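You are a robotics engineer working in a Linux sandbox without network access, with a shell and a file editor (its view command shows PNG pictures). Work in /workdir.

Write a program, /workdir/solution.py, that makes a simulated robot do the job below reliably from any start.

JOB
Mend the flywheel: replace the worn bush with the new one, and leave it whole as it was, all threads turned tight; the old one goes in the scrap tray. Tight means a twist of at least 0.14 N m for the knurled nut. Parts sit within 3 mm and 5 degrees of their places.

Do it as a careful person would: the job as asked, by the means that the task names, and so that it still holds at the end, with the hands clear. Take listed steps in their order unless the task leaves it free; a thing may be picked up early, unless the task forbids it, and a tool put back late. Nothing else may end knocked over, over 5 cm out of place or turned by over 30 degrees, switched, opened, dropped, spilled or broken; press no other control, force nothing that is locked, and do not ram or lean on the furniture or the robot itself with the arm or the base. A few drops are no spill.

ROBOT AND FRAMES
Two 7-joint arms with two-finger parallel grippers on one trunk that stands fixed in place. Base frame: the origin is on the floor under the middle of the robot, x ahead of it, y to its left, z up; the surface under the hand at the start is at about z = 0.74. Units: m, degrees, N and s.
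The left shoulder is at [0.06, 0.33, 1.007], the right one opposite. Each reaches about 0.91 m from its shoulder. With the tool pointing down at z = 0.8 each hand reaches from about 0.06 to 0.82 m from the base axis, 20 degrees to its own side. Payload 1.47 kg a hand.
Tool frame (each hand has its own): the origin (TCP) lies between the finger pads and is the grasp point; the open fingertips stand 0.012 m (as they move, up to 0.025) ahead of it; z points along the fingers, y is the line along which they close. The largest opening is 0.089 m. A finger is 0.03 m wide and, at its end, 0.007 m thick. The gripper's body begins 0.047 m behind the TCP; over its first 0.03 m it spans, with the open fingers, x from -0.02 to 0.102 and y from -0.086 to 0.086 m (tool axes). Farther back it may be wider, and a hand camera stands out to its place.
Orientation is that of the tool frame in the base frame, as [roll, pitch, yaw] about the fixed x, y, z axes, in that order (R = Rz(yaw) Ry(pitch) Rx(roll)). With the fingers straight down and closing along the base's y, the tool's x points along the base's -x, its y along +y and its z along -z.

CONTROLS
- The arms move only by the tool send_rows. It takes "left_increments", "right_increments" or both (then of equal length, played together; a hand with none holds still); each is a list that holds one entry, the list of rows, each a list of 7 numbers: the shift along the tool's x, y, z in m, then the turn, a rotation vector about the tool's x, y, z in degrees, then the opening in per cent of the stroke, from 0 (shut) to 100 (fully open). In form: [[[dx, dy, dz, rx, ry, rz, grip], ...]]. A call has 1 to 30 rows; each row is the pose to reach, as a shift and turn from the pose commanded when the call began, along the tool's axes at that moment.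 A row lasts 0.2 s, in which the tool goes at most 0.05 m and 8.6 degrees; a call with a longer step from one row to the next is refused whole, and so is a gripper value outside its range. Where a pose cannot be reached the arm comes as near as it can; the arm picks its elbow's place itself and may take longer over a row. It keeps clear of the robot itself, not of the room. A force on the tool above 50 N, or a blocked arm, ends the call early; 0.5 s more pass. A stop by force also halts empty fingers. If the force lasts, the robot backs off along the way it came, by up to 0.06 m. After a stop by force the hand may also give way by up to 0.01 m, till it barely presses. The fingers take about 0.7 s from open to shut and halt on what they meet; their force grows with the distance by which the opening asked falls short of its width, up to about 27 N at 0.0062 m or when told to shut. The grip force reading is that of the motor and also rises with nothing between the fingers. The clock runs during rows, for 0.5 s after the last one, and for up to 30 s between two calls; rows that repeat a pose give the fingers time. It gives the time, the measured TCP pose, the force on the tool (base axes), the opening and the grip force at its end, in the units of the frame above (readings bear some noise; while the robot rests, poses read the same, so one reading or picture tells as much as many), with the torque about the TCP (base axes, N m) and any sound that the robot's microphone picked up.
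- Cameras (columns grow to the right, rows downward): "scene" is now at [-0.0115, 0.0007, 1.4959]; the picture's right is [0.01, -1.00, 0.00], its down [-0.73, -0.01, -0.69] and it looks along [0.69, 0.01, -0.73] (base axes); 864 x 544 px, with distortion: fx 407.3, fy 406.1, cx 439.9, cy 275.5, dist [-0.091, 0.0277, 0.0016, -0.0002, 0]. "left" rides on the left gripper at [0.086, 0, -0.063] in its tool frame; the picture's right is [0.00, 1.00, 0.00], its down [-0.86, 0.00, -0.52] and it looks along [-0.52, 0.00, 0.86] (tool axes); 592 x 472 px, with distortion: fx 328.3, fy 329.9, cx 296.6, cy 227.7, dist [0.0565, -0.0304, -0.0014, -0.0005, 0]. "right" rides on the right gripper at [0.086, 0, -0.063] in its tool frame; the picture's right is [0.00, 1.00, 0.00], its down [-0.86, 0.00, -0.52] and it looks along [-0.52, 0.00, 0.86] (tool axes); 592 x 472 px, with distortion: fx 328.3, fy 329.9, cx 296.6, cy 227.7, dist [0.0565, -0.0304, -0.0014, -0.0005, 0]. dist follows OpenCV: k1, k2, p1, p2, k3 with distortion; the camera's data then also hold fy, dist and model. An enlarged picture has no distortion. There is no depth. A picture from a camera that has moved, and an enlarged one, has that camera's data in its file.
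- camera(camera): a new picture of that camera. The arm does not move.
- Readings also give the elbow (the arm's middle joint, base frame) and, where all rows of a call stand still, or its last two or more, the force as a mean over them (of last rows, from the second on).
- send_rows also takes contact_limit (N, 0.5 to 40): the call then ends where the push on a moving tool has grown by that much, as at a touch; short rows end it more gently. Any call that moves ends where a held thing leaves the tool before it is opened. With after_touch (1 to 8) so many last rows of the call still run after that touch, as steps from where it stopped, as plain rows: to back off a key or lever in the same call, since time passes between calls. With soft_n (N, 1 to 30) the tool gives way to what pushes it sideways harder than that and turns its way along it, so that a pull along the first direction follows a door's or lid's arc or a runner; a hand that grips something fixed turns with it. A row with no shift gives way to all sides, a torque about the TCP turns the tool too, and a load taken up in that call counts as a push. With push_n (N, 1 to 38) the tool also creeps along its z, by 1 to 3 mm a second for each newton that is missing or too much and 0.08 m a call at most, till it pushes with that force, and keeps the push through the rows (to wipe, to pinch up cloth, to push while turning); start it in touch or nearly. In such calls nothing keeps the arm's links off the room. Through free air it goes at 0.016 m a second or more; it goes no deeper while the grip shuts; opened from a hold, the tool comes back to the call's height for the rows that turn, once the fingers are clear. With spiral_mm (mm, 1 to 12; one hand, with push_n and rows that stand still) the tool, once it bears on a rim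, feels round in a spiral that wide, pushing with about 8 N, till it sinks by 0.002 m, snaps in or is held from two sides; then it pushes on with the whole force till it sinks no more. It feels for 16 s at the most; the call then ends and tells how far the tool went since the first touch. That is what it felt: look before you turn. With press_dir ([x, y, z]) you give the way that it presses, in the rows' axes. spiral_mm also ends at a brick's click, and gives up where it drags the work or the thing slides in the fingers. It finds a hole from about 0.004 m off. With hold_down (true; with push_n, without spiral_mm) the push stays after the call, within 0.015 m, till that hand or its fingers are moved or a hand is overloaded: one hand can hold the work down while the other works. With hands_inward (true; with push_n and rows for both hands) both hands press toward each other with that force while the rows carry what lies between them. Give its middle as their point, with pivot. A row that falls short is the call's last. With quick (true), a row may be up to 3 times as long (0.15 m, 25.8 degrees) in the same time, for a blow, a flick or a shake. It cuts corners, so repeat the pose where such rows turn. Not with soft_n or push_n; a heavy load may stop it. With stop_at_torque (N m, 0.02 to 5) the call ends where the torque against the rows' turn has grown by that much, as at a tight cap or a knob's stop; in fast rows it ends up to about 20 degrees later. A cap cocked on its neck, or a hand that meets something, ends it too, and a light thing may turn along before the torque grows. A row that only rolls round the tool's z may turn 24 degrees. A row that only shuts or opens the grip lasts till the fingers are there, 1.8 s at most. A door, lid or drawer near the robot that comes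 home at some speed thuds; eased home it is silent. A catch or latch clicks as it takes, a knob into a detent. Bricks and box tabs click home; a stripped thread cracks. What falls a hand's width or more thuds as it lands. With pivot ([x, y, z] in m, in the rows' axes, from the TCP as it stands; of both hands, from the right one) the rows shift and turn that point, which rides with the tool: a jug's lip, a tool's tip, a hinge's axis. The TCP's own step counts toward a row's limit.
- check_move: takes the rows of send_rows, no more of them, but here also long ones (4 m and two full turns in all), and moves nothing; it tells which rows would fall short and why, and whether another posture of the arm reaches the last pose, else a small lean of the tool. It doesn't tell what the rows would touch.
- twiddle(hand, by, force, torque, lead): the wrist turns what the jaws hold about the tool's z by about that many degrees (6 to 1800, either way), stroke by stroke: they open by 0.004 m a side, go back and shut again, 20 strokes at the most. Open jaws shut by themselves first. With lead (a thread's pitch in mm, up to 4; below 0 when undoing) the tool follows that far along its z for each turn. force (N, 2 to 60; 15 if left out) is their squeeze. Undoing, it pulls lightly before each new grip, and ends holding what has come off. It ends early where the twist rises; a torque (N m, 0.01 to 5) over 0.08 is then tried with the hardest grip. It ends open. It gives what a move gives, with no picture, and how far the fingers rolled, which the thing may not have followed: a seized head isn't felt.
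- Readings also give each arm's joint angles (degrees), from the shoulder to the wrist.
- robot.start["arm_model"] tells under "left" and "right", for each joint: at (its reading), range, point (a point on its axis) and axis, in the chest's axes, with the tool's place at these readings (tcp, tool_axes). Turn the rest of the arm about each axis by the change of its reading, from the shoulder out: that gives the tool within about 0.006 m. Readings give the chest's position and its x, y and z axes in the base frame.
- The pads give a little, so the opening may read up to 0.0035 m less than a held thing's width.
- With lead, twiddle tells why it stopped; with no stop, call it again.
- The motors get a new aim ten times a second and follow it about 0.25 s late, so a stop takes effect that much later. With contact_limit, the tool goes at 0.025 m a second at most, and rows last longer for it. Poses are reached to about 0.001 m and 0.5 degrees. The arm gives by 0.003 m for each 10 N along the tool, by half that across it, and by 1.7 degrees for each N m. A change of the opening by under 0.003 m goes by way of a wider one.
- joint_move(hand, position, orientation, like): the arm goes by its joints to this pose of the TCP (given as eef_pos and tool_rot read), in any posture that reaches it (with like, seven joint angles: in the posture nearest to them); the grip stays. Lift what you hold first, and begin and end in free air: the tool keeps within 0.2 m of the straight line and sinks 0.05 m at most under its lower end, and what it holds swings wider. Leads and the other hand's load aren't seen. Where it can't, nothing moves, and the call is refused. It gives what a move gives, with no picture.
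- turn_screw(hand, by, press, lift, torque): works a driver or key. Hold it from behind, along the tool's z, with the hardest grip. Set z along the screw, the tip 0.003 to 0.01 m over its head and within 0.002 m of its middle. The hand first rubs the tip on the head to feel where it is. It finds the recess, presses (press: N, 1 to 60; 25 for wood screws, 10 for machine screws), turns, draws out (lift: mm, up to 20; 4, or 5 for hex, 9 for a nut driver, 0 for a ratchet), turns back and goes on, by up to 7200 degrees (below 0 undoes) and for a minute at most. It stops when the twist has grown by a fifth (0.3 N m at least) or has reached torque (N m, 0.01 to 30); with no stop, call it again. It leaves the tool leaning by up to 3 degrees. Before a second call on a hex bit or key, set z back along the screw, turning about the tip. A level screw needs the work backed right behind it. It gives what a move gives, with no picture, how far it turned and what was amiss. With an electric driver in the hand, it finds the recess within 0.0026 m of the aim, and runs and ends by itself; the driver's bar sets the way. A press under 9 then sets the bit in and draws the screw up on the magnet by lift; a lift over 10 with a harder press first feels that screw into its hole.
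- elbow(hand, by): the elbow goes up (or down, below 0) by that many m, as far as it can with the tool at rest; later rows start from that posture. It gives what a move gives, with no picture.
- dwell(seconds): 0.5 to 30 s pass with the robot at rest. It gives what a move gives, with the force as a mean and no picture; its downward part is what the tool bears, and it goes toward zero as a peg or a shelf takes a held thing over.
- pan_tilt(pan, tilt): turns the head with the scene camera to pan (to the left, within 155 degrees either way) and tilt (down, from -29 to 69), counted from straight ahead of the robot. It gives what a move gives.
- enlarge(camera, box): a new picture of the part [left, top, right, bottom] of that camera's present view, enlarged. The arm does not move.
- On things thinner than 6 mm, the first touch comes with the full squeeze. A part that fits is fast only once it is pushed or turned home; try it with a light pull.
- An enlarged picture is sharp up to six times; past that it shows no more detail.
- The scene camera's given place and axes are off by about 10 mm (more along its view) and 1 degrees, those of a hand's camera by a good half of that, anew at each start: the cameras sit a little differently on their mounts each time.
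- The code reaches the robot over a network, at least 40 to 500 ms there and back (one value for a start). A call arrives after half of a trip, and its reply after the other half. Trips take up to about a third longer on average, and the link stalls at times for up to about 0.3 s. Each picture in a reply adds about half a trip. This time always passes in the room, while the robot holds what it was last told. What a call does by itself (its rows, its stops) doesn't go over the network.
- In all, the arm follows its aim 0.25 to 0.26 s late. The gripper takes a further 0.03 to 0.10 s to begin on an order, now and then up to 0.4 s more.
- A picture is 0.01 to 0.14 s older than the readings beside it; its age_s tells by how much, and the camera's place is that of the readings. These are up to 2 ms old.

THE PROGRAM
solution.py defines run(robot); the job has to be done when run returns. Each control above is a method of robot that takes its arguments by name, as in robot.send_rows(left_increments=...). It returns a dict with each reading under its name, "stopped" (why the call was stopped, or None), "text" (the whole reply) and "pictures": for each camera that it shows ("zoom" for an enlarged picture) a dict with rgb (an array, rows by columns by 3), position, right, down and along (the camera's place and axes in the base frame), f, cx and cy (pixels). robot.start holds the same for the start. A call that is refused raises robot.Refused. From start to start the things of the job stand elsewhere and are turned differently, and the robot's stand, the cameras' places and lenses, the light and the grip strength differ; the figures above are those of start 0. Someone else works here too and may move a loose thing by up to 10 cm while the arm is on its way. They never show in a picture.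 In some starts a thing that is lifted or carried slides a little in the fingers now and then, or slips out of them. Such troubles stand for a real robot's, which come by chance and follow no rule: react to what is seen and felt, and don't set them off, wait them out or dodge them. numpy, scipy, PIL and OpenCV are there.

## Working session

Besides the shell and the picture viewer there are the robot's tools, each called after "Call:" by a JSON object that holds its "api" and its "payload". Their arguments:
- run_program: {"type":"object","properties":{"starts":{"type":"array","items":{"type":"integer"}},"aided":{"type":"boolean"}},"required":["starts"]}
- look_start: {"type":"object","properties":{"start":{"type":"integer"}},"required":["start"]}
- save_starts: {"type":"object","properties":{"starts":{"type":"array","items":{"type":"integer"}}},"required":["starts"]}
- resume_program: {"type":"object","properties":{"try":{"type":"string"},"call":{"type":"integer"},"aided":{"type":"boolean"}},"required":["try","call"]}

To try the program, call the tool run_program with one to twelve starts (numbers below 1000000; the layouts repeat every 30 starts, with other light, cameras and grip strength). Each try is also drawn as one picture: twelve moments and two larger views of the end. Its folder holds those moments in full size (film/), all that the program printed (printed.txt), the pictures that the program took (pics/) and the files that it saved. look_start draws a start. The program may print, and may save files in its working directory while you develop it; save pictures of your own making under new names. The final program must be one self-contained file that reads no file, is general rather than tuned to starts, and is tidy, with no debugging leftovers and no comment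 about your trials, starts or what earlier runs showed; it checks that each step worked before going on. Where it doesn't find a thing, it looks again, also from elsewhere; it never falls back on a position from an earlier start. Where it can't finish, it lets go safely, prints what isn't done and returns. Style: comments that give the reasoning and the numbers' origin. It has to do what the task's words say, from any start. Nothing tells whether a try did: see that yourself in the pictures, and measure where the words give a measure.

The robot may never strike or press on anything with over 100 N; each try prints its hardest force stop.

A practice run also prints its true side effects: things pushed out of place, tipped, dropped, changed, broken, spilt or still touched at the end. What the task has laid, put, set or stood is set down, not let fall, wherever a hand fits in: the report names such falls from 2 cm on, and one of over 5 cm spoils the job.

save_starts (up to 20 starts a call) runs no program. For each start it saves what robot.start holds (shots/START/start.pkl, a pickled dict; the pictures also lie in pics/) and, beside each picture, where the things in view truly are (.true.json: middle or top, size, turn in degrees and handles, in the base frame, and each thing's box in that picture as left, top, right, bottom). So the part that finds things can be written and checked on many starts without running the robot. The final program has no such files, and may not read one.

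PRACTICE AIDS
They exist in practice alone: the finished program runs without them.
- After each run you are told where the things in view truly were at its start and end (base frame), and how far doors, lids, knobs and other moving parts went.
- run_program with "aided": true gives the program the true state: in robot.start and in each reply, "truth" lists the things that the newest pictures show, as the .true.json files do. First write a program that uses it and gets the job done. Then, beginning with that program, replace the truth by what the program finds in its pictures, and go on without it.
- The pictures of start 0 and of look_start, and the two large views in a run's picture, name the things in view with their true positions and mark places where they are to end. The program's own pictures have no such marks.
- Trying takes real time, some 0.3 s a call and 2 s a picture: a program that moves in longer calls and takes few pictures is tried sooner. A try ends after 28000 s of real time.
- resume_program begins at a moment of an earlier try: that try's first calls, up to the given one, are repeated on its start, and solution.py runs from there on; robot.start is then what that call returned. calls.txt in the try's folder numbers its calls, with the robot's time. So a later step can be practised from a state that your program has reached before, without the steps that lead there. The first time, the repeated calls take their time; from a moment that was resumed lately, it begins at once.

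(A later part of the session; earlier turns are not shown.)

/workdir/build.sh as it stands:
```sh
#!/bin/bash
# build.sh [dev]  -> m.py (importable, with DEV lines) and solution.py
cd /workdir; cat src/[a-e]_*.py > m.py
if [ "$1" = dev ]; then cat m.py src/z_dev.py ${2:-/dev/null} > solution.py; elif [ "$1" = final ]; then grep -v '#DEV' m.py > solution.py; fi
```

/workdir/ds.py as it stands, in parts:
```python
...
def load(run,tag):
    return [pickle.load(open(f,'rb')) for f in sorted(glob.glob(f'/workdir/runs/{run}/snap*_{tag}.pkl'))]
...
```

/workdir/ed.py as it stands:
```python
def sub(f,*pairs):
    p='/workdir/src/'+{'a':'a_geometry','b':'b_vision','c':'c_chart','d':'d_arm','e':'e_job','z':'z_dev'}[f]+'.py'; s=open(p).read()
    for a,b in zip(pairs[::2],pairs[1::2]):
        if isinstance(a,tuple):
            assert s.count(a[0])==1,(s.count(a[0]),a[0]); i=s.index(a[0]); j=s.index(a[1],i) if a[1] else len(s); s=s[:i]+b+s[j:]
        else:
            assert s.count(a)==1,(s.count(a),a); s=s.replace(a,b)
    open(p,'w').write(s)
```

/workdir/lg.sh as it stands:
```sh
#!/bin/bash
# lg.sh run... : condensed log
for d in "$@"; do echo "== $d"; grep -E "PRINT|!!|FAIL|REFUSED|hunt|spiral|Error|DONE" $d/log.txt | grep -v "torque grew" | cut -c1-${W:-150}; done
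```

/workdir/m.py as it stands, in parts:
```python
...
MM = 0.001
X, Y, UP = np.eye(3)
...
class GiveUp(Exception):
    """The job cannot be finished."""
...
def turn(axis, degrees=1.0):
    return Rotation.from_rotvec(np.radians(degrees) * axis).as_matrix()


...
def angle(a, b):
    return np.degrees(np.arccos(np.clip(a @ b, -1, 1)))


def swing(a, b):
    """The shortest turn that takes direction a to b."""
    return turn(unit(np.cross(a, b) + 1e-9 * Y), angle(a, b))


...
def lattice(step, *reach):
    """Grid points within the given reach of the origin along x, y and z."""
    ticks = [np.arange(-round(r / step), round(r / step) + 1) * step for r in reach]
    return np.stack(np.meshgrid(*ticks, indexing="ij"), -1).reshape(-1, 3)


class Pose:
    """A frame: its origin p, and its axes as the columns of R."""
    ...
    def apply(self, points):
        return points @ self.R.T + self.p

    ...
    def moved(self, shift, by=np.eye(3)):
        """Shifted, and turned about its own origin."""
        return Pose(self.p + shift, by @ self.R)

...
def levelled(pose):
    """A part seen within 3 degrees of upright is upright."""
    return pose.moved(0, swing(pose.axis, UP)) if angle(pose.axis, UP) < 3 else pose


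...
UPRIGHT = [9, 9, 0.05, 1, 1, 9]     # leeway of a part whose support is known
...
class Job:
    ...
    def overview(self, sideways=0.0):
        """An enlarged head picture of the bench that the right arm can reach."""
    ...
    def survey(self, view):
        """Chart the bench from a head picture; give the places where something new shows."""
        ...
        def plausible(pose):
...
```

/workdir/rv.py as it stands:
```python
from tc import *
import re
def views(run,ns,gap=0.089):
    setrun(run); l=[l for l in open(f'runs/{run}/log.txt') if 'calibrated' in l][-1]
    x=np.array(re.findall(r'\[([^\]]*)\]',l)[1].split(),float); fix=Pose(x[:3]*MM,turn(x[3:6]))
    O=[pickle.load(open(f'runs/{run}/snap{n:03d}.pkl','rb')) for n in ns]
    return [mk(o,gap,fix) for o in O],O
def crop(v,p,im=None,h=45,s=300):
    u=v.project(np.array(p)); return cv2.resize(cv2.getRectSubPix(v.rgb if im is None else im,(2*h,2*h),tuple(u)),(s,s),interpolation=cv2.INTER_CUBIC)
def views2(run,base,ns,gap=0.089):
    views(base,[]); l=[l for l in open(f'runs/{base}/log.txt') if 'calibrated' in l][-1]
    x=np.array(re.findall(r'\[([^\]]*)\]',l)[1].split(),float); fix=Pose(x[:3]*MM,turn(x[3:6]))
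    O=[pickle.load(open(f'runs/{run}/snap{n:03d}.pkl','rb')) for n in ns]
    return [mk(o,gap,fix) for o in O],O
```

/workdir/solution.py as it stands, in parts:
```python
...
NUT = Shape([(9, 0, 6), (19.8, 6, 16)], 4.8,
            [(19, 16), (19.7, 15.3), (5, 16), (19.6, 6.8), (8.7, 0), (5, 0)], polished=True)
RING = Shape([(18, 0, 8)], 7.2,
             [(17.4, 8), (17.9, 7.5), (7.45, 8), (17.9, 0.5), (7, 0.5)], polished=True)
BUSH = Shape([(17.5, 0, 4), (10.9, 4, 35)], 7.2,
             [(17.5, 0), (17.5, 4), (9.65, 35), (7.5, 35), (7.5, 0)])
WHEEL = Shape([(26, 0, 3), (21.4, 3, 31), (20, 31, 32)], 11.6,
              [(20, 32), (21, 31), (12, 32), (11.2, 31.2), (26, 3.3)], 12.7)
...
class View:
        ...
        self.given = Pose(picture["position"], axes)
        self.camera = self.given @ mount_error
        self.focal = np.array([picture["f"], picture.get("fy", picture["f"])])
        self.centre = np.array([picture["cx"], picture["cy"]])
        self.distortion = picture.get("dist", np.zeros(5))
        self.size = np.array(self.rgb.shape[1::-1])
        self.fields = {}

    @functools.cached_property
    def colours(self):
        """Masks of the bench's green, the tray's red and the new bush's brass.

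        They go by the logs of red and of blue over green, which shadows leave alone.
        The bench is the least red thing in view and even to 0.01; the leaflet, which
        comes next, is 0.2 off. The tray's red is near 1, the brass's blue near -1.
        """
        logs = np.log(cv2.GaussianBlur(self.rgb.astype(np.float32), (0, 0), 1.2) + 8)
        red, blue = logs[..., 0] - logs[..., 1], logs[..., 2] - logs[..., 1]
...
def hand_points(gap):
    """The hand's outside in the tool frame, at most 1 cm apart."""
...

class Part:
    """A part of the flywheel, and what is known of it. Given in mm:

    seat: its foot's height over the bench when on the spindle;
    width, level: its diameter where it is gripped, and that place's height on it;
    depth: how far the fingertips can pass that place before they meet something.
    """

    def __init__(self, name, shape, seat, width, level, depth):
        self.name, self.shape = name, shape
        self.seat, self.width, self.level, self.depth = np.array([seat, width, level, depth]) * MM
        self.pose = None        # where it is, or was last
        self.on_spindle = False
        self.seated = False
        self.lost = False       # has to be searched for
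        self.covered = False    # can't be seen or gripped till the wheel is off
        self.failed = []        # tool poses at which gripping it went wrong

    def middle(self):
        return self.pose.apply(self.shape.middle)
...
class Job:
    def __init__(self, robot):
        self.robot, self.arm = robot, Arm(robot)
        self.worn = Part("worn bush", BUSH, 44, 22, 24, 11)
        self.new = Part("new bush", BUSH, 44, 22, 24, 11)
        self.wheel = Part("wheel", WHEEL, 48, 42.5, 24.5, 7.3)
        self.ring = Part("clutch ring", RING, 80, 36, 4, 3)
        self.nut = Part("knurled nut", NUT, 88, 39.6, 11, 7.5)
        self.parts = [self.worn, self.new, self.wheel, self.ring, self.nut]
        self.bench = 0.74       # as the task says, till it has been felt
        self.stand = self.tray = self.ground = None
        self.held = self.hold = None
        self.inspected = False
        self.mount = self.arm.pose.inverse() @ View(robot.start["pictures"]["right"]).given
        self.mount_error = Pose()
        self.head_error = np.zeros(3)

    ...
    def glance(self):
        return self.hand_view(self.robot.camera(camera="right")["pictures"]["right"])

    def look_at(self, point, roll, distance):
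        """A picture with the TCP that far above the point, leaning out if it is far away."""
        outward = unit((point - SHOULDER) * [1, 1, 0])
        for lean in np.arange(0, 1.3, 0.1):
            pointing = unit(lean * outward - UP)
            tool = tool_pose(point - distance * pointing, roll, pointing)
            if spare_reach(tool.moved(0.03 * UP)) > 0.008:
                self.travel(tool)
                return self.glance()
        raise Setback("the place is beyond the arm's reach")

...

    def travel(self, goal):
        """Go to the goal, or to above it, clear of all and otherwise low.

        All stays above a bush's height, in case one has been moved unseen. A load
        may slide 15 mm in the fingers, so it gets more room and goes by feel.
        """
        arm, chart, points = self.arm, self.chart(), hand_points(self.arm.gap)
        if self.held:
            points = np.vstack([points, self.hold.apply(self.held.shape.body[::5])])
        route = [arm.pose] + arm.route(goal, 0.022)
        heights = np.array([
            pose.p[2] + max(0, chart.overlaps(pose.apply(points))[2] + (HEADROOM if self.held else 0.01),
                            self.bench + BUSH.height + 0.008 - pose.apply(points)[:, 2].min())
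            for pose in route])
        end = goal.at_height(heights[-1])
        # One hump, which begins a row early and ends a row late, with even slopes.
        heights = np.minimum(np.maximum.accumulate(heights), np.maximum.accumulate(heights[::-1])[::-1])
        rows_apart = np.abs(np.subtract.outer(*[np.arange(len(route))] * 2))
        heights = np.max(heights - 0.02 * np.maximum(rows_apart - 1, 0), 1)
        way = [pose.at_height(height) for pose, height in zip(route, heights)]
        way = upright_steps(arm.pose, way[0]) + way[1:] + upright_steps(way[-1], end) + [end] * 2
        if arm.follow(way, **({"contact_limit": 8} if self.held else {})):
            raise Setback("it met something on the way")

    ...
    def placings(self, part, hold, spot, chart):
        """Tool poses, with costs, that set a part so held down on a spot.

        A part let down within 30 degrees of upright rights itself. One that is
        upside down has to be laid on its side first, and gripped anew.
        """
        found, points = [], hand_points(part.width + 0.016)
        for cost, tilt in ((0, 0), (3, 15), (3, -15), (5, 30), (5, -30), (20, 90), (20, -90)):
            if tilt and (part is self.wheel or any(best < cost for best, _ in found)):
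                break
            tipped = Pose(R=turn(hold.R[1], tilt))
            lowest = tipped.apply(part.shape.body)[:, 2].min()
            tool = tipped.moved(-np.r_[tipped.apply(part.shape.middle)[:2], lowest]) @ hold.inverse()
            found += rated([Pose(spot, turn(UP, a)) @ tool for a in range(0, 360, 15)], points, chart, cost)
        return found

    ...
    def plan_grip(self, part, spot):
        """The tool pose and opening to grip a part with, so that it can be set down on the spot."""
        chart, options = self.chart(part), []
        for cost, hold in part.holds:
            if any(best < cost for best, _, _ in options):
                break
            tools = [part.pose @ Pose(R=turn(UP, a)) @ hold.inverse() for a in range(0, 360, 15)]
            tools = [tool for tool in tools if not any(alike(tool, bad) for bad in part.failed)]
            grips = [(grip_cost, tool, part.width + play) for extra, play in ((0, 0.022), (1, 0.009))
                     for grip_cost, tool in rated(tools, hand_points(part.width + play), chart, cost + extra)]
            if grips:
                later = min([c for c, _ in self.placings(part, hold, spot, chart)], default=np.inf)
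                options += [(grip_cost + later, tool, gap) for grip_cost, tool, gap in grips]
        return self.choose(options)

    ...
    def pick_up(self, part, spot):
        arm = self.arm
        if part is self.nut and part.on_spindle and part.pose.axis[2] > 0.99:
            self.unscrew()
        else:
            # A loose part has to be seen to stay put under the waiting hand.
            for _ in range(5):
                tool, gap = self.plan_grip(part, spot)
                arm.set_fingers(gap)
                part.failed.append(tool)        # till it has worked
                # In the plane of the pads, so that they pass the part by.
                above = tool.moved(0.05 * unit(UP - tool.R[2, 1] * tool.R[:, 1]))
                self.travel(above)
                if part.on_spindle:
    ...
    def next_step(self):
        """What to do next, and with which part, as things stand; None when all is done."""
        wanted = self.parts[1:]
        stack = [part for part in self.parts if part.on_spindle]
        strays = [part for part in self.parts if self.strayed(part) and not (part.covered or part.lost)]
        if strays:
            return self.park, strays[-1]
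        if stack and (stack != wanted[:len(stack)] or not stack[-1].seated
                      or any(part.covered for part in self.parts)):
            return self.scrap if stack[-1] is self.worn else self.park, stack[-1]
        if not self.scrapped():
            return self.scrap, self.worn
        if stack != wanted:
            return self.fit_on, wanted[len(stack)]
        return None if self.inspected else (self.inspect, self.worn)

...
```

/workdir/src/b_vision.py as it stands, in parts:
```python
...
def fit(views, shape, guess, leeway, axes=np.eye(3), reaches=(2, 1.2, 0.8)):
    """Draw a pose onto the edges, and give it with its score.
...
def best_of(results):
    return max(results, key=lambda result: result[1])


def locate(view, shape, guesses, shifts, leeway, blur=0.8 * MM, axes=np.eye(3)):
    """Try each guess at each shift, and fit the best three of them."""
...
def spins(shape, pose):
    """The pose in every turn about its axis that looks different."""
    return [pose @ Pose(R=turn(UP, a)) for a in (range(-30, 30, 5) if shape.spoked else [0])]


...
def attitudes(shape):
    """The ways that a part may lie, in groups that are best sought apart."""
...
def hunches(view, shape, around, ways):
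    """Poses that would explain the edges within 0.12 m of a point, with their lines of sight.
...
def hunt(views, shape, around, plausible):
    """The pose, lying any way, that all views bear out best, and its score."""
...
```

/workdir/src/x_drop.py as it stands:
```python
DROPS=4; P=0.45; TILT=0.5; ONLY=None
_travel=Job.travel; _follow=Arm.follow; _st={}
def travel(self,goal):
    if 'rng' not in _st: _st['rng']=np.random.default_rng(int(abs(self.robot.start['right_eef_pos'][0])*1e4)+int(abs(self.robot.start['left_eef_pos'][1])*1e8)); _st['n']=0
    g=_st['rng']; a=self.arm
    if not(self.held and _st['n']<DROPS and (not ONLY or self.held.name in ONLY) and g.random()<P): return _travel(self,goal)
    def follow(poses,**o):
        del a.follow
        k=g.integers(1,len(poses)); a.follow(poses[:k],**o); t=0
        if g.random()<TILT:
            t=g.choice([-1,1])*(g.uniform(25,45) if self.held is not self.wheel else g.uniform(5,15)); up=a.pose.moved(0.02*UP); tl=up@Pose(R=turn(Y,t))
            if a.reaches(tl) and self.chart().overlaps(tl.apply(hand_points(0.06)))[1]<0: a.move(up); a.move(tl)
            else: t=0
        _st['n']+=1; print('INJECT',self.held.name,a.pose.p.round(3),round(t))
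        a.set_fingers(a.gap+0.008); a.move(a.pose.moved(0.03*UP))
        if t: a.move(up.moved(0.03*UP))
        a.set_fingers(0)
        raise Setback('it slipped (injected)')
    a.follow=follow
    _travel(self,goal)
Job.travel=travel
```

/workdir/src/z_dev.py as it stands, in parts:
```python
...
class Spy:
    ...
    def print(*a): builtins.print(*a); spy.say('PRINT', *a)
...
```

```bash
cd /workdir && cat > /tmp/e1.py <<'EOF'
from ed import sub
sub('b',('def attitudes(shape)','def hunches'),'''def attitudes(shape):
    """The ways that a part may lie, in groups, so that the odd ones can't crowd out the plain."""
    # Axis directions about 14 degrees apart, on a sunflower spiral.
    ways = [Pose(R=turn(UP, 137.5 * k) @ turn(Y, np.degrees(np.arccos(1 - k / 100)))) for k in range(201)]
    ways = [spin for way in ways for spin in spins(shape, way)[::2]]
    level = [way for way in ways if abs(way.axis[2]) > 0.85]
    # A wheel can lean on the stand, but not stay on its rim.
    aslant = [way for way in ways
              if (0.35 if shape.spoked else -0.85) <= way.axis[2] <= 0.85 and not shape.on_edge(way)]
    on_edge = [Pose(R=turn(UP, a) @ turn(Y, 90)) for a in range(0, 360, 6)]
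    return [level, aslant] + [on_edge] * shape.polished


''','''    return best_of(fits)
''','''        if best_of(fits)[1] > 0.65:     # beyond doubt
            break
    return best_of(fits)
''')
EOF
PYTHONPATH=. python /tmp/e1.py && ./build.sh && export OMP_NUM_THREADS=1 && (timeout 570 python th.py half wheel 'runs/02[25]_*' > /tmp/h1.txt 2>&1 & timeout 570 python th.py half wheel 'runs/02[68]_*' > /tmp/h2.txt 2>&1; wait); cat /tmp/h1.txt /tmp/h2.txt; grep hunt runs/025_start7/log.txt runs/022_start29/log.txt runs/026_start104/log.txt| cut -c1-200
```

```text
022 0 175 heel d0.06 tt 0 OK  0.66 0 14s
022 0 182 heel d0.00 tt 0 OK  0.61 0 36s
022 29 168 heel d0.06 tt 0 OK  0.61 0 35s
022 29 175 heel d0.00 tt 0 OK  0.51 3 35s
022 4 182 heel d0.05 tt 0 OK  0.65 0 36s
022 4 189 heel d0.00 tt 0 OK  0.62 1 37s
022 8 275 heel d0.00 tt 0 OK  0.66 0 16s
022 8 319 heel d0.00 tt 0 OK  0.66 0 15s
025 59 257 heel d0.01 tt 0 OK  0.59 0 37s
025 7 215 heel d0.07 tt 0 OK  0.45 7 36s
025 7 222 heel d0.00 tt 0 OK  0.67 0 15s
026 102 342 heel d0.00 tt 8 OK  0.68 8 15s
026 103 263 heel d0.00 tt 0 OK  0.61 0 36s
026 104 219 heel d0.01 tt 3 OK  0.60 2 37s
026 104 248 heel d0.02 tt 16 OK  0.62 16 36s
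026 104 347 heel d0.00 tt 0 OK  0.63 0 37s
028 102 300 heel d0.00 tt 17 OK  0.68 17 15s
028 112 142 heel d0.00 tt 14 OK  0.64 14 38s
028 112 391 heel d0.00 tt 55 OK  0.60 56 38s
028 112 403 heel d0.12 tt 55 no  0.27 57 37s
028 112 412 heel d0.13 tt 55 no  0.23 66 37s
028 112 421 heel d0.04 tt 55 OK  0.55 58 39s
028 112 430 heel d0.17 tt 55 no  0.23 64 38s
runs/025_start7/log.txt:[215 415.9] hunt wheel [0.4422 0.0361 0.7559] tilt 8.3 q 0.46 ERR [ 1.2 -1.9 -0.1] true tilt 0
runs/025_start7/log.txt:[222 454.8] hunt wheel [0.4409 0.0378 0.7556] tilt 0.5 q 0.67 ERR [-0.1 -0.2 -0.4] true tilt 0
runs/022_start29/log.txt:[168 330.8] hunt wheel [ 0.4054 -0.2726  0.7552] tilt 0.4 q 0.61 ERR [ 0.4  0.4 -0.8] true tilt 0
runs/022_start29/log.txt:[175 368.8] hunt wheel [ 0.4053 -0.2728  0.7551] tilt 0.3 q 0.60 ERR [ 0.3  0.2 -0.9] true tilt 0
runs/026_start104/log.txt:[150 325.4] hunt clutch ring [ 0.6322 -0.1417  0.7923] tilt 130.1 q 0.43 ERR [-9.8 39.3 48.3] true tilt 0
runs/026_start104/log.txt:[157 352.5] hunt clutch ring [ 0.6418 -0.1804  0.7437] tilt 1.3 q 0.53 ERR [-0.2  0.6 -0.3] true tilt 0
runs/026_start104/log.txt:[219 477.1] hunt wheel [ 0.5489 -0.0395  0.7563] tilt 1.9 q 0.60 ERR [-0.1  0.5 -0.7] true tilt 3
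runs/026_start104/log.txt:[248 552.3] hunt wheel [ 0.5164 -0.0213  0.7668] tilt 15.7 q 0.62 ERR [ 0.4  0.7 -0.2] true tilt 16
runs/026_start104/log.txt:[283 641.7] hunt worn bush [0.6714 0.0043 0.7608] tilt 0.3 q 0.81 ERR [ 0.4  0.3 -0.2] true tilt 0
runs/026_start104/log.txt:[347 783.6] hunt wheel [ 0.5148 -0.0228  0.7557] tilt 0.2 q 0.63 ERR [-0.2  0.2 -0.3] true tilt 0
```

```bash
cd /workdir && cat > /tmp/e1.py <<'EOF'
from ed import sub
sub('b',('def hunt(views','def find_tray'),'''def hunt(views, shape, around, plausible):
    """The pose, lying any way, that all views bear out best, and its score."""
    def consider(guess, reaches=(4, 3, 2, 1.5, 1, 0.8), tilt=20):
        pose, score = fit(views, shape, guess, [10, 10, 10, tilt, tilt, 20], reaches=reaches)
        if plausible(pose):
            # From the side, a flat part is a few lines, which chance matches more easily.
            fits.append((pose, score - 0.08 * (shape.polished and abs(pose.axis[2]) < 0.6)))

    fits = [(None, 0)]
    for ways in attitudes(shape):
        tried = []
        for view in views:
            for pose, sight in hunches(view, shape, around, ways):
                shifts = np.arange(-0.03, 0.03, 1.5 * MM)[:, None] * sight
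                scores = sum(other.scores(shape, pose, shifts, 1.2 * MM) for other in views)
                tried.append((pose.moved(shifts[scores.argmax()]), scores.max()))
        guesses = [pose for pose, _ in sorted(tried, key=lambda result: -result[1]) if plausible(pose)][:12]
        # On edge, the nut's band looks the same whichever side the collar is on.
        reverse = Pose(shape.tubes[-1, 1:].sum() * UP, turn(X, 180))
        for guess in guesses + [pose @ reverse for pose in guesses if shape.on_edge(pose)][:3]:
            consider(guess)
        best, _ = best_of(fits)
        if best and angle(best.axis, UP) < 15:      # then it is most likely upright
            upright = best.moved(0, swing(best.axis, UP))
            consider(upright.moved(best.apply(shape.middle) - upright.apply(shape.middle)), (2, 1.2, 0.8), 0.1)
        if best_of(fits)[1] > 0.65:                 # beyond doubt
            break
    return best_of(fits)


''')
EOF
PYTHONPATH=. python /tmp/e1.py && ./build.sh && export OMP_NUM_THREADS=1 && (timeout 570 python th.py half wheel 'runs/02[25]_*' > /tmp/h1.txt 2>&1 & timeout 570 python th.py half nut,ring 'runs/02[268]_*' > /tmp/h2.txt 2>&1; wait); cat /tmp/h1.txt /tmp/h2.txt
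```

```text
022 0 175 heel d0.06 tt 0 OK  0.66 0 25s
022 0 182 heel d0.00 tt 0 OK  0.61 0 63s
022 29 168 heel d0.06 tt 0 OK  0.61 0 56s
022 29 175 heel d0.00 tt 0 OK  0.60 0 60s
022 4 182 heel d0.05 tt 0 OK  0.65 0 46s
022 4 189 heel d0.00 tt 0 OK  0.62 0 48s
022 8 275 heel d0.00 tt 0 OK  0.66 0 20s
022 8 319 heel d0.00 tt 0 OK  0.66 0 19s
025 59 257 heel d0.01 tt 0 OK  0.59 0 38s
025 7 215 heel d0.07 tt 0 OK  0.63 0 35s
025 7 222 heel d0.00 tt 0 OK  0.67 0 17s
022 0 105  nut d0.09 tt 180 OK  0.73 179 4s
022 0 112  nut d0.00 tt 180 OK  0.58 178 26s
022 0 133  nut d0.13 tt 0 OK  0.80 1 6s
022 0 140  nut d0.00 tt 0 OK  0.86 0 4s
022 8 105  nut d0.08 tt 0 OK  0.84 1 4s
022 8 112  nut d0.00 tt 0 OK  0.73 1 5s
026 101 128  nut d0.07 tt 180 OK  0.78 178 4s
026 101 135  nut d0.00 tt 180 OK  0.78 179 3s
026 101 427  nut d0.01 tt 90 OK  0.63 90 23s
026 101 439  nut d0.02 tt 90 OK  0.62 90 21s
026 101 448  nut d0.37 tt 90 no  0.44 3 26s
026 101 457  nut d0.15 tt 90 no  0.39 3 24s
026 101 466  nut d0.27 tt 90 no  0.36 95 24s
026 101 473  nut d0.38 tt 90 no  0.43 89 24s
026 101 523  nut d0.01 tt 90 OK  0.64 90 18s
026 101 535  nut d0.15 tt 90 no  0.26 62 19s
026 101 544  nut d0.27 tt 90 no  0.35 67 19s
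026 101 551  nut d0.39 tt 90 no  0.44 91 20s
026 102 142 ring d0.01 tt 180 OK  0.85 1 2s
026 103 146  nut d0.02 tt 180 OK  0.61 178 18s
026 103 175  nut d0.00 tt 90 OK  0.55 90 19s
026 103 187  nut d0.01 tt 90 OK  0.55 91 18s
026 103 196  nut d0.36 tt 90 no  0.19 40 16s
026 103 205  nut d0.16 tt 90 no  0.43 90 15s
026 103 214  nut d0.21 tt 90 no  0.34 95 14s
026 103 271  nut d0.01 tt 90 OK  0.57 90 13s
026 103 284  nut d0.25 tt 90 no  0.49 88 15s
026 103 293  nut d0.16 tt 90 no  0.26 156 17s
026 103 302  nut d0.21 tt 90 no  0.33 84 16s
026 104 150 ring d0.13 tt 0 no  0.45 84 15s
026 104 157 ring d0.04 tt 0 OK  0.53 1 15s
026 106 303 ring d0.01 tt 11 OK  0.76 10 3s
026 106 332 ring d0.01 tt 180 OK  0.68 1 3s
028 101 106  nut d0.04 tt 0 OK  0.90 0 2s
028 101 113  nut d0.00 tt 0 OK  0.88 0 2s
028 102 128 ring d0.03 tt 0 OK  0.88 1 2s
028 103 124  nut d0.07 tt 180 no  0.54 162 16s
028 103 131  nut d0.00 tt 180 OK  0.76 178 2s
028 112 273 ring d0.00 tt 0 OK  0.87 1 2s
028 112 305 ring d0.56 tt 0 no  0.44 117 15s
028 112 312 ring d0.57 tt 0 no  0.46 113 15s
028 112 327 ring d0.64 tt 0 no  0.39 158 15s
```

```bash
cd /workdir && ls runs | tail -40; W=170 ./lg.sh runs/026_start110 | head -24; W=170 ./lg.sh runs/028_start110 runs/028_start112 runs/028_start114; cat slips.sh
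```

```text
017_start34
017_start43
017_start48
017_start59
017_start8
018_start4
019_start1
020_start1
021_start1
022_start0
022_start13
022_start29
022_start4
022_start8
022_start9
023_start8
024_start0
025_start11
025_start26
025_start27
025_start32
025_start48
025_start5
025_start59
025_start7
026_start101
026_start102
026_start103
026_start104
026_start106
026_start110
027_start8
028_start101
028_start102
028_start103
028_start110
028_start112
028_start114
029_start114
030_start103
== runs/026_start110
[19 47.6]   !! send_rows ['stopped in row 3 (right hand): the held thing left the tool; the commanded pose is now the measured one'] [-1, 33, 30, 90, -18, 61, -139]
[171 357.3] PRINT INJECT worn bush [ 0.636 -0.05   0.882] 0
[176 363.2] PRINT worn bush: it slipped (injected)
[187 382.6] hunt worn bush [ 0.6752 -0.0062  0.7537] tilt 102.4 q 0.67 ERR [ 0.2 -0.2 -0.3] true tilt 103
[194 409.3] hunt worn bush [ 0.6752 -0.0059  0.7539] tilt 102.2 q 0.67 ERR [ 0.2  0.1 -0.1] true tilt 103
[198 426.3] PRINT worn bush: the hand can't get there
[207 448.5] hunt worn bush [ 0.6751 -0.006   0.7538] tilt 102.3 q 0.68 ERR [ 0.1  0.  -0.2] true tilt 103
[211 465.2] PRINT worn bush: the hand can't get there
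[220 487.5] hunt worn bush [ 0.6751 -0.006   0.7537] tilt 102.3 q 0.67 ERR [ 0.1 -0.  -0.3] true tilt 103
[224 504.2] PRINT worn bush: the hand can't get there
[233 526.2] hunt worn bush [ 0.6752 -0.0062  0.7536] tilt 102.4 q 0.68 ERR [ 0.2 -0.2 -0.4] true tilt 103
[237 541.9] PRINT worn bush: the hand can't get there
[246 563.8] hunt worn bush [ 0.6751 -0.006   0.7538] tilt 102.2 q 0.68 ERR [ 0.1 -0.  -0.2] true tilt 103
[250 579.7] PRINT worn bush: the hand can't get there
[259 601.5] hunt worn bush [ 0.6751 -0.0058  0.7538] tilt 102.4 q 0.67 ERR [ 0.1  0.2 -0.2] true tilt 103
[263 616.0] PRINT worn bush: the hand can't get there
[272 637.6] hunt worn bush [ 0.6751 -0.006   0.7536] tilt 102.3 q 0.68 ERR [ 0.1  0.  -0.4] true tilt 103
[276 651.7] PRINT worn bush: the hand can't get there
[285 673.9] hunt worn bush [ 0.6752 -0.0061  0.7536] tilt 102.3 q 0.68 ERR [ 0.2 -0.1 -0.4] true tilt 103
[289 691.4] PRINT worn bush: the hand can't get there
[298 713.7] hunt worn bush [ 0.6751 -0.0061  0.7537] tilt 102.2 q 0.68 ERR [ 0.1 -0.1 -0.3] true tilt 103
[302 731.6] PRINT worn bush: the hand can't get there
[311 753.8] hunt worn bush [ 0.6751 -0.006   0.7537] tilt 102.2 q 0.67 ERR [ 0.1 -0.  -0.3] true tilt 103
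== runs/028_start110
[19 47.3]   !! send_rows ['stopped in row 3 (right hand): the held thing left the tool; the commanded pose is now the measured one'] [-1, 33, 30, 90, -18, 61, -139]
[149 289.9] PRINT INJECT worn bush [ 0.636 -0.051  0.875] 0
[150 291.0]   !! send_rows ['heard: thud'] [10, 36, 23, 87, -26, 56, -112]
[154 295.3] PRINT worn bush: it slipped (injected)
[165 313.6] hunt worn bush [0.5755 0.0195 0.7546] tilt 102.5 q 0.73 ERR [2.5 1.5 0.6] true tilt 103
[172 339.0] hunt worn bush [0.5731 0.0186 0.7539] tilt 102.3 q 0.71 ERR [ 0.1  0.6 -0.1] true tilt 103
[189 379.7] PRINT INJECT worn bush [0.657 0.04  0.826] 0
[194 385.0] PRINT worn bush: it slipped (injected)
[206 409.2] hunt worn bush [0.6656 0.0416 0.7676] tilt 32.9 q 0.75 ERR [-0.4  0.6 -0.4] true tilt 33
[221 439.8]   !! check_move ['right hand would fall short: row 3, 4, 5, 6, 7 (row 3: the arm is stretched; short by 0.004 m and 5.0 degrees; no clear posture reaches the 
[221 439.8] PRINT INJECT new bush [0.578 0.137 0.809] 0
[226 445.3] PRINT new bush: it slipped (injected)
[237 463.0] hunt new bush [0.5749 0.1192 0.7573] tilt 0.2 q 0.86 ERR [-0.1  0.2  0.3] true tilt 0
[251 498.9]   !! check_move ['right hand would fall short: row 7, 8, 9, 10 (row 7: the arm is stretched; short by 0.004 m and 7.0 degrees; no clear posture reaches the la
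[251 498.9] PRINT INJECT new bush [ 0.601 -0.022  0.86 ] 0
[256 504.2] PRINT new bush: it slipped (injected)
[267 521.7] hunt new bush [ 0.6009 -0.0275  0.7578] tilt 0.2 q 0.88 ERR [-0.1  0.5  0.8] true tilt 0
[424 797.6] PRINT The flywheel is mended.
[424 797.6] DONE cpu 63
== runs/028_start112
[19 46.5]   !! send_rows ['stopped in row 3 (right hand): the held thing left the tool; the commanded pose is now the measured one'] [-6, 29, 29, 96, -16, 59, -139]
[126 236.0] PRINT INJECT wheel [ 0.576 -0.153  0.895] 0
[131 241.1] PRINT wheel: it slipped (injected)
[142 258.6] hunt wheel [ 0.5784 -0.1511  0.7991] tilt 14.0 q 0.64 ERR [-0.6 -0.1  0.1] true tilt 14
[177 343.9]   !! send_rows ['stopped in row 5 (right hand): the held thing left the tool; the commanded pose is now the measured one'] [7, 29, 20, 94, -11, 59, -140]
[177 343.9] PRINT worn bush: it slipped out of the fingers
[188 361.0] hunt worn bush [ 0.5521 -0.0008  0.7574] tilt 101.6 q 0.66 ERR [-0.9 -0.8 -0.6] true tilt 102
[195 386.8] hunt worn bush [ 0.5525 -0.0003  0.7567] tilt 102.1 q 0.73 ERR [-0.5 -0.3 -1.3] true tilt 102
[257 504.4] PRINT INJECT clutch ring [ 0.522 -0.084  0.85 ] 0
[262 509.5] PRINT clutch ring: it slipped (injected)
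[273 526.8] hunt clutch ring [ 0.5231 -0.0835  0.743 ] tilt 1.0 q 0.87 ERR [ 0.1  0.5 -1. ] true tilt 0
[288 561.9] PRINT INJECT clutch ring [ 0.549 -0.102  0.87 ] -39
[291 565.0]   !! send_rows ['heard: thud, thud'] [24, 21, 17, 108, -50, 68, -58]
[294 569.8] PRINT clutch ring: it slipped (injected)
[305 588.1] hunt clutch ring [ 0.5928 -0.0928  0.7841] tilt 86.0 q 0.46 ERR [ 288.8 -490.8  780.1] true tilt 0
[312 613.1] hunt clutch ring [ 0.6809 -0.1191  0.7766] tilt 97.2 q 0.53 ERR [ 376.9 -517.1  772.6] true tilt 0
[317 628.5] PRINT clutch ring: it is not where it was expected
[327 649.2] hunt clutch ring [ 0.6754 -0.1735  0.7842] tilt 94.9 q 0.48 ERR [ 371.4 -571.5  780.2] true tilt 0
[334 674.3] hunt clutch ring [ 0.6339 -0.2171  0.7864] tilt 77.1 q 0.49 ERR [ 329.9 -615.1  782.4] true tilt 0
[346 708.3] hunt clutch ring [ 0.5713 -0.0372  0.7637] tilt 109.3 q 0.39 ERR [ 267.3 -435.2  759.7] true tilt 0
[355 736.6] hunt clutch ring [ 0.668  -0.1516  0.8035] tilt 84.2 q 0.49 ERR [ 364.  -549.6  799.5] true tilt 0
[362 763.5] hunt clutch ring [ 0.6559 -0.1042  0.7852] tilt 88.6 q 0.51 ERR [ 351.9 -502.2  781.2] true tilt 0
[362 763.5] PRINT clutch ring: the hand can't get there
[375 801.3] PRINT INJECT wheel [ 0.58  -0.146  0.896] 0
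[380 806.6] PRINT wheel: it slipped (injected)
[391 824.1] hunt wheel [ 0.5863 -0.1469  0.798 ] tilt 139.2 q 0.25 ERR [ 5.3 -1.9 -2. ] true tilt 55
[403 866.6] hunt wheel [ 0.5988 -0.152   0.8174] tilt 143.2 q 0.20 ERR [17.8 -7.  17.4] true tilt 55
[412 904.7] hunt wheel [ 0.6108 -0.1203  0.8298] tilt 139.8 q 0.18 ERR [29.8 24.7 29.8] true tilt 55
[421 943.7] hunt wheel [ 0.5817 -0.1465  0.792 ] tilt 144.3 q 0.21 ERR [ 0.7 -1.5 -8. ] true tilt 55
[430 983.1] hunt wheel [ 0.54   -0.0755  0.7638] tilt 164.8 q 0.19 ERR [-41.   69.5 -36.2] true tilt 55
[430 983.1] PRINT Stopped: the wheel was not found.
[433 1013.5] PRINT Not done: the wheel is not in its seat; the clutch ring is not in its seat; the knurled nut is not in its seat.
[433 1013.5] DONE cpu 223
== runs/028_start114
[19 46.7]   !! send_rows ['stopped in row 3 (right hand): the held thing left the tool; the commanded pose is now the measured one'] [-2, 34, 30, 90, -19, 61, -139]
[111 217.9] PRINT INJECT clutch ring [ 0.47 -0.17  0.83] -32
[117 225.8] PRINT clutch ring: it slipped (injected)
[128 243.8] hunt clutch ring [ 0.4942 -0.1767  0.7426] tilt 1.9 q 0.89 ERR [ 0.2  0.3 -1.4] true tilt 0
[163 326.3] PRINT INJECT worn bush [ 0.636 -0.053  0.893] 0
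[164 327.3]   !! send_rows ['heard: thud'] [9, 35, 25, 86, -26, 59, -113]
[168 331.7] PRINT worn bush: it slipped (injected)
[179 350.1] hunt worn bush [0.6342 0.0081 0.7564] tilt 176.6 q 0.79 ERR [ 0.2  0.1 -0.6] true tilt 180
[186 376.6] hunt worn bush [0.6335 0.0088 0.7566] tilt 179.4 q 0.78 ERR [-0.5  0.8 -0.4] true tilt 180
[190 393.0] PRINT worn bush: the hand can't get there
[208 429.9] hunt worn bush [ 0.6178 -0.0187  0.7566] tilt 178.2 q 0.81 ERR [-0.2  0.3 -0.4] true tilt 180
[212 445.8] PRINT worn bush: the hand can't get there
[230 482.8] hunt worn bush [ 0.6513 -0.0186  0.756 ] tilt 179.3 q 0.87 ERR [-0.7  0.4 -1. ] true tilt 180
[234 499.2] PRINT worn bush: the hand can't get there
[252 536.2] hunt worn bush [ 0.6829 -0.0261  0.7559] tilt 179.1 q 0.86 ERR [-0.1  0.9 -1.1] true tilt 180
[256 552.4] PRINT worn bush: the hand can't get there
[274 589.6] hunt worn bush [ 0.7016 -0.0553  0.7563] tilt 179.4 q 0.85 ERR [-0.4  0.7 -0.7] true tilt 180
[278 605.7] PRINT worn bush: the hand can't get there
[296 642.9] hunt worn bush [ 0.7115 -0.0884  0.7562] tilt 178.6 q 0.86 ERR [-0.5  0.6 -0.8] true tilt 180
[300 658.6] PRINT worn bush: the hand can't get there
[317 694.3] hunt worn bush [ 0.7169 -0.0964  0.7522] tilt 102.1 q 0.71 ERR [-0.1  0.6 -1.8] true tilt 102
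[391 864.5]   !! send_rows ['the right tool went since the first touch: [-0.0002, -0.0001, -0.0003]'] [12, 35, 13, 92, -8, 56, -138]
[412 897.2] PRINT INJECT clutch ring [ 0.585 -0.122  0.901] 41
[415 900.0]   !! send_rows ['right hand out of reach, approached as far as the arm can: row 1 (row 1: the arm is stretched; short by 0.007 m and 0.0 degrees)'] [10, 68, 1
[415 900.0] PRINT clutch ring: the arm fell short
[416 901.0]   !! send_rows ['right hand out of reach, approached as far as the arm can: row 2 (row 2: the arm is stretched; short by 0.006 m and 0.0 degrees)'] [9, 67, 19
[424 915.5] hunt clutch ring [ 0.5557 -0.1188  0.8106] tilt 0.9 q 0.69 ERR [-0.3  0.2 -0.4] true tilt 0
[457 982.4] PRINT INJECT clutch ring [ 0.606 -0.088  0.884] 0
[462 987.8] PRINT clutch ring: it slipped (injected)
[473 1006.1] hunt clutch ring [ 0.6692 -0.1003  0.8004] tilt 90.5 q 0.56 ERR [ 62.2 -27.3  32.4] true tilt 90
[480 1031.9] hunt clutch ring [ 0.6599 -0.0603  0.7849] tilt 83.6 q 0.54 ERR [52.9 12.7 16.9] true tilt 90
[480 1031.9] PRINT clutch ring: the hand can't get there
[508 1102.2] hunt clutch ring [0.7012 0.0384 0.7709] tilt 66.7 q 0.37 ERR [ 94.2 111.4   2.9] true tilt 90
[520 1137.8] hunt clutch ring [ 0.5983 -0.1432  0.7662] tilt 113.7 q 0.41 ERR [ -8.7 -70.2  -1.8] true tilt 90
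[527 1166.2] hunt clutch ring [ 0.6265 -0.1466  0.763 ] tilt 105.4 q 0.38 ERR [ 19.5 -73.6  -5. ] true tilt 90
[536 1197.1] hunt clutch ring [0.7609 0.1135 0.7593] tilt 60.5 q 0.45 ERR [153.9 186.5  -8.7] true tilt 90
[543 1225.7] hunt clutch ring [0.795  0.1168 0.7589] tilt 152.7 q 0.38 ERR [188.  189.8  -9.1] true tilt 90
[543 1225.7] PRINT Stopped: the clutch ring was not found.
[546 1244.8] PRINT Not done: the wheel is not in its seat; the clutch ring is not in its seat; the knurled nut is not in its seat.
[546 1244.8] DONE cpu 177
for d in "$@"; do echo == $d; grep '!!\|lost\|hover\|miss' $d/log.txt | grep -v stretched| cut -c1-250; grep held $d/log.txt | python3 -c "
import sys,re
for l in sys.stdin:
    m=re.match(r'\s*(\w+) ([\d.]+) (\w+ \w+) \[.*\] \S+ (\d+) rel \[(.*?)\]',l)
    if m:
        r=[float(x) for x in m[5].split()]
        if abs(r[2])<0.06 and (int(m[4])>1 or abs(r[0])>0.0025): print('   ',m[1],m[2],m[3],m[4],r)
"; done
```

```bash
cd /workdir && cat > /tmp/e1.py <<'EOF'
from ed import sub
sub('e',('class Part:','        self.pose = None'),'''class Part:
    """A part of the flywheel, and what is known of it. Given in mm:

    seat: its foot's height over the bench when on the spindle;
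    waists: where it is gripped, and where when upside down, each as the diameter,
    its height on the part, and how far the fingertips can pass it.
    """

    def __init__(self, name, shape, seat, *waists):
        self.name, self.shape, self.seat, self.waists = name, shape, seat * MM, np.array(waists) * MM
        self.width, self.level, self.depth = self.waists[0]
''',
'''    @functools.cached_property
    def holds(self):''','''    def choose_waist(self):
        self.width, self.level, self.depth = self.waists[-1 if angle(self.pose.axis, UP) > 135 else 0]

    def holds(self):''',
'''        self.worn = Part("worn bush", BUSH, 44, 22, 24, 11)
        self.new = Part("new bush", BUSH, 44, 22, 24, 11)
        self.wheel = Part("wheel", WHEEL, 48, 42.5, 24.5, 7.3)
        self.ring = Part("clutch ring", RING, 80, 36, 4, 3)
        self.nut = Part("knurled nut", NUT, 88, 39.6, 11, 7.5)
''','''        self.worn = Part("worn bush", BUSH, 44, (22, 24, 11), (35, 2, 11))
        self.new = Part("new bush", BUSH, 44, (22, 24, 11), (35, 2, 11))
        self.wheel = Part("wheel", WHEEL, 48, (42.5, 24.5, 7.3))
        self.ring = Part("clutch ring", RING, 80, (36, 4, 3))
        self.nut = Part("knurled nut", NUT, 88, (39.6, 11, 7.5))
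''',
'for cost, hold in part.holds:','for cost, hold in part.holds():',
'''            # A loose part has to be seen''','''            part.choose_waist()
            # A loose part has to be seen''',
'''        upside down has to be laid on its side first, and gripped anew.
        """
        found, points = [], hand_points(part.width + 0.016)
        for cost, tilt in ((0, 0), (3, 15), (3, -15), (5, 30), (5, -30), (20, 90), (20, -90)):
''','''        upside down has to be laid on its side first, and gripped anew; scrap may stay so.
        """
        found, points = [], hand_points(part.width + 0.016)
        lying = 102 if part.shape is BUSH else 90       # a bush lies on its flange and its far end
        for cost, tilt in [(0, 0)] + [(1, 180)] * (part is self.worn) + [
                (3, 15), (3, -15), (5, 30), (5, -30), (20, lying), (20, -lying)]:
''',
'''                self.travel(tool)
                return self.glance()''','''                self.travel(tool, may_fall_short=True)
                return self.glance()''',
'def travel(self, goal):','def travel(self, goal, **options):',
'''            points = np.vstack([points, self.hold.apply(self.held.shape.body[::5])])
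''','''            points = np.vstack([points, self.hold.apply(self.held.shape.body[::5])])
            options["contact_limit"] = 8
''',
'''arm.follow(way, **({"contact_limit": 8} if self.held else {}))''','arm.follow(way, **options)',
'''            return self.park, strays[-1]
''','''            return self.park, strays[-1]
''')
EOF
PYTHONPATH=. python /tmp/e1.py && sed -i 's/def travel(self,goal):/def travel(self,goal,**k):/; s/return _travel(self,goal)/return _travel(self,goal,**k)/' src/x_drop.py && ./build.sh final && python -m pyflakes solution.py; python -c "import solution"; awk 'length>110' solution.py | wc -l; wc -l solution.py; grep -n "185\|186" runs/028_start114/calls.txt | head -5
```

```text
11
1546 solution.py
94:94 185.5 s send_rows
95:95 186.5 s send_rows
185:185 376.6 s send_rows
186:186 376.8 s camera
python3.13: No module named pyflakes
```

```bash
cd /workdir && cat src/x_peek.py; cat src/x_insert.py | head -20; grep -E "calibrated|STEP|confirm" runs/028_start114/log.txt | head -20 | cut -c1-260; python - <<'EOF'
import pickle
o=pickle.load(open('/workdir/runs/028_start114/snap186.pkl','rb'))
print([(t['name'],t['centre'],t['yaw'],t['tilt']) for t in o['truth']])
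EOF
```

```text
def EXTRA(job):
    r=job.robot; a=job.arm; a.set_fingers(0.089)
    T={t['name']:t for t in r.camera(camera='right')['truth']}
    c=np.array([t for n,t in T.items() if n in('knurled nut','clutch ring') and 60<t['tilt']<120][0]['centre'])+[0.004,-0.003,0]
    for roll in (230,120,30):
        a.move(tool_pose(c+0.135*UP,roll)); r.camera(camera='right'); r.enlarge(camera='right',box=[148,68,444,304]); r.enlarge(camera='right',box=[222,127,370,245])
_slide=Job.slide_on
def slide(self,tool):
    a=self.arm; r=self.robot; top=a.pose; lim=8 if self.held is self.wheel else 5
    def d(): return ((a.pose.p-tool.p)*1000).round(1).tolist()
    for off,mode in [((1.2,0),'p'),((0,-2),'p'),((-2.5,0),'s'),((2,2),'s')]:
        o=np.r_[off,0]*MM; a.align(Pose([*(tool.p+o)[:2],top.p[2]],tool.R)); out=[]
        for k in range(3):
            if mode=='s' and k:
                t=r.t; a.send([[0,0,0,0,0,0,0]]*3,push_n=10,spiral_mm=4); out+=['spiral',round(r.t-t),d(),a.force.round(0).tolist()]
            else:
                a.probe(Pose([*a.pose.p[:2],tool.p[2]-0.003],tool.R),0.002,lim); out.append(d())
            if d()[2]<1.1: break
        r.say('EXP',self.held.name,off,mode,*out); a.move(Pose([*a.pose.p[:2],top.p[2]],tool.R),0.005)
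    self.check_hold(); a.align(top)
    return _slide(self,tool)
Job.slide_on=slide
[22 53.2] calibrated [-7.66  3.45  4.44 -0.49  0.31 -0.45  6.29 -7.66  0.53] [ 0.6168 -0.1026  0.7401] [0.83, 0.8, 0.79, 0.75, 0.76, 0.79]
[22 53.2] STEP park knurled nut
[97 189.0] confirm knurled nut [ 0.4596 -0.0699  0.7481] tilt 1.0 q 0.90 ERR [-0.4  0.1  0.1] true tilt 0
[97 189.0] STEP park clutch ring
[128 243.8] STEP park wheel
[148 296.5] confirm wheel [0.4188 0.0709 0.7561] tilt 0.4 q 0.63 ERR [-0.2 -0.1  0.1] true tilt 0
[148 296.5] STEP scrap worn bush
[186 376.6] STEP scrap worn bush
[208 429.9] STEP scrap worn bush
[230 482.8] STEP scrap worn bush
[252 536.2] STEP scrap worn bush
[274 589.6] STEP scrap worn bush
[296 642.9] STEP scrap worn bush
[317 694.3] STEP scrap worn bush
[326 720.4] confirm worn bush [ 0.717  -0.0976  0.752 ] tilt 102.7 q 0.83 ERR [ 0.  -0.6 -2. ] true tilt 102
[340 749.0] confirm worn bush [0.6784 0.0834 0.7578] tilt 92.7 q 0.52 ERR [ 1.4  1.4 -0.2] true tilt 103
[340 749.0] STEP fit_on new bush
[345 757.4] confirm new bush [0.5712 0.0068 0.7576] tilt 0.1 q 0.85 ERR [0.2 0.8 0.6] true tilt 0
[351 762.6] confirm new bush [0.571  0.0067 0.7576] tilt 0.1 q 0.83 ERR [0.  0.7 0.6] true tilt 0
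[370 799.3] STEP fit_on wheelTraceback (most recent call last):
  File "<stdin>", line 3, in <module>
KeyError: 'centre'
```

```bash
cd /workdir && cat > src/x_resume.py <<'EOF'
CAL=np.array([-7.66,3.45,4.44,-0.49,0.31,-0.45]); SP=[0.6168,-0.1026,0.7401]
AT={'knurled nut':[0.4596,-0.0699],'clutch ring':[0.4942,-0.1767],'wheel':[0.4188,0.0709],'worn bush':[0.6335,0.0088]}; LOST=['worn bush']
def withdraw_left_hand(r): pass
def ff(self):
    self.mount_error=Pose(CAL[:3]*MM,turn(CAL[3:])); view=self.overview()
    self.stand=Pose(SP,turn(UP,30)); self.bench=SP[2]
    for p in self.parts:
        p.pose=Pose([*AT.get(p.name,SP[:2]),SP[2]]); p.lost=p.name not in AT or p.name in LOST
    w=self.wheel; seen,q=locate(view,WHEEL,spins(WHEEL,w.pose),lattice(2*MM,0.05,0.05,0),UPRIGHT,1.5*MM); w.pose=Pose(w.pose.p,levelled(seen).R)
    self.head_error=w.pose.p-seen.p; view.camera=view.given.moved(self.head_error); self.survey(view)
Job.find_flywheel=ff
_pl=Job.placings
def pl(self,part,*a):
    w=self.worn; self.worn=None
    try: return _pl(self,part,*a)
    finally: self.worn=w
Job.placings=pl
def fo(self,part): raise GiveUp('enough')
Job.fit_on=fo
EOF
./build.sh dev src/x_resume.py
```

```text
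(no output)
```

Call:
{"api": "resume_program", "payload": {"try": "028_start114", "call": 186, "aided": true}}

```text
start 114: the program ran to its end; ended at 466 s after 41 calls; force stops 0; side effects: none; picture: runs/031_start114/film.png
truly, at the start (base frame, m): new bush middle [0.571, 0.006, 0.757], turned -115.0 degrees; spoked wheel middle [0.617, -0.103, 0.804], turned -90.0 degrees; clutch ring middle [0.617, -0.103, 0.824], turned -90.0 degrees; knurled nut middle [0.617, -0.103, 0.836], turned -90.0 degrees; scrap top [0.678, 0.065, 0.744], turned -94.0 degrees; form slice middle [0.519, 0.277, 0.75], turned -94.0 degrees; finial middle [0.627, 0.192, 0.751], turned -90.0 degrees
truly, at the end (base frame, m): new bush middle [0.571, 0.006, 0.757], turned -115.0 degrees; spoked wheel middle [0.419, 0.071, 0.756], turned -60.0 degrees; clutch ring middle [0.494, -0.177, 0.744], turned -91.0 degrees; knurled nut middle [0.46, -0.07, 0.748], turned -79.0 degrees; worn bush middle [0.679, 0.076, 0.758], turned -52.0 degrees; scrap top [0.674, 0.074, 0.744], turned -101.0 degrees; form slice middle [0.514, 0.397, 0.75], turned -85.0 degrees
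Stopped: enough.
Not done: the new bush is not in its seat; the wheel is not in its seat; the clutch ring is not in its seat; the knurled nut is not in its seat.
```

```bash
cd /workdir && cut -c1-200 runs/031_start114/log.txt
```

```text
[4 384.1] brass [0.568 0.007 0.74 ] 0.82
[13 404.9] hunt worn bush [0.6336 0.0089 0.7564] tilt 178.9 q 0.78 ERR [-0.4  0.9 -0.6] true tilt 180
[13 404.9] STEP scrap worn bush
[17 415.5] option 37.3 roll 100 lean 29 spare 0.026
[23 427.7] confirm worn bush [0.6343 0.007  0.7564] tilt 179.8 q 0.82 ERR [ 0.3 -1.  -0.6] true tilt 180
[28 436.8] option 24.5 roll 214 lean 49 spare 0.131
[32 445.2] tray [0.6793 0.0749 0.7401] [0.6768 0.0724 0.7401] 0.4292480945587158 [0.674, 0.074, 0.751]
[34 451.5] down [ 0.0003  0.0002 -0.0024] [-0.1  0.1  1. ]
[38 455.9] confirm worn bush [0.6792 0.0757 0.756 ] tilt 102.2 q 0.80 ERR [ 0.2 -0.3 -2. ] true tilt 103
[38 455.9] STEP fo new bush
[38 455.9] PRINT Stopped: enough.
[41 465.7] PRINT Not done: the new bush is not in its seat; the wheel is not in its seat; the clutch ring is not in its seat; the knurled nut is not in its seat.
[41 465.7] DONE cpu 8
```

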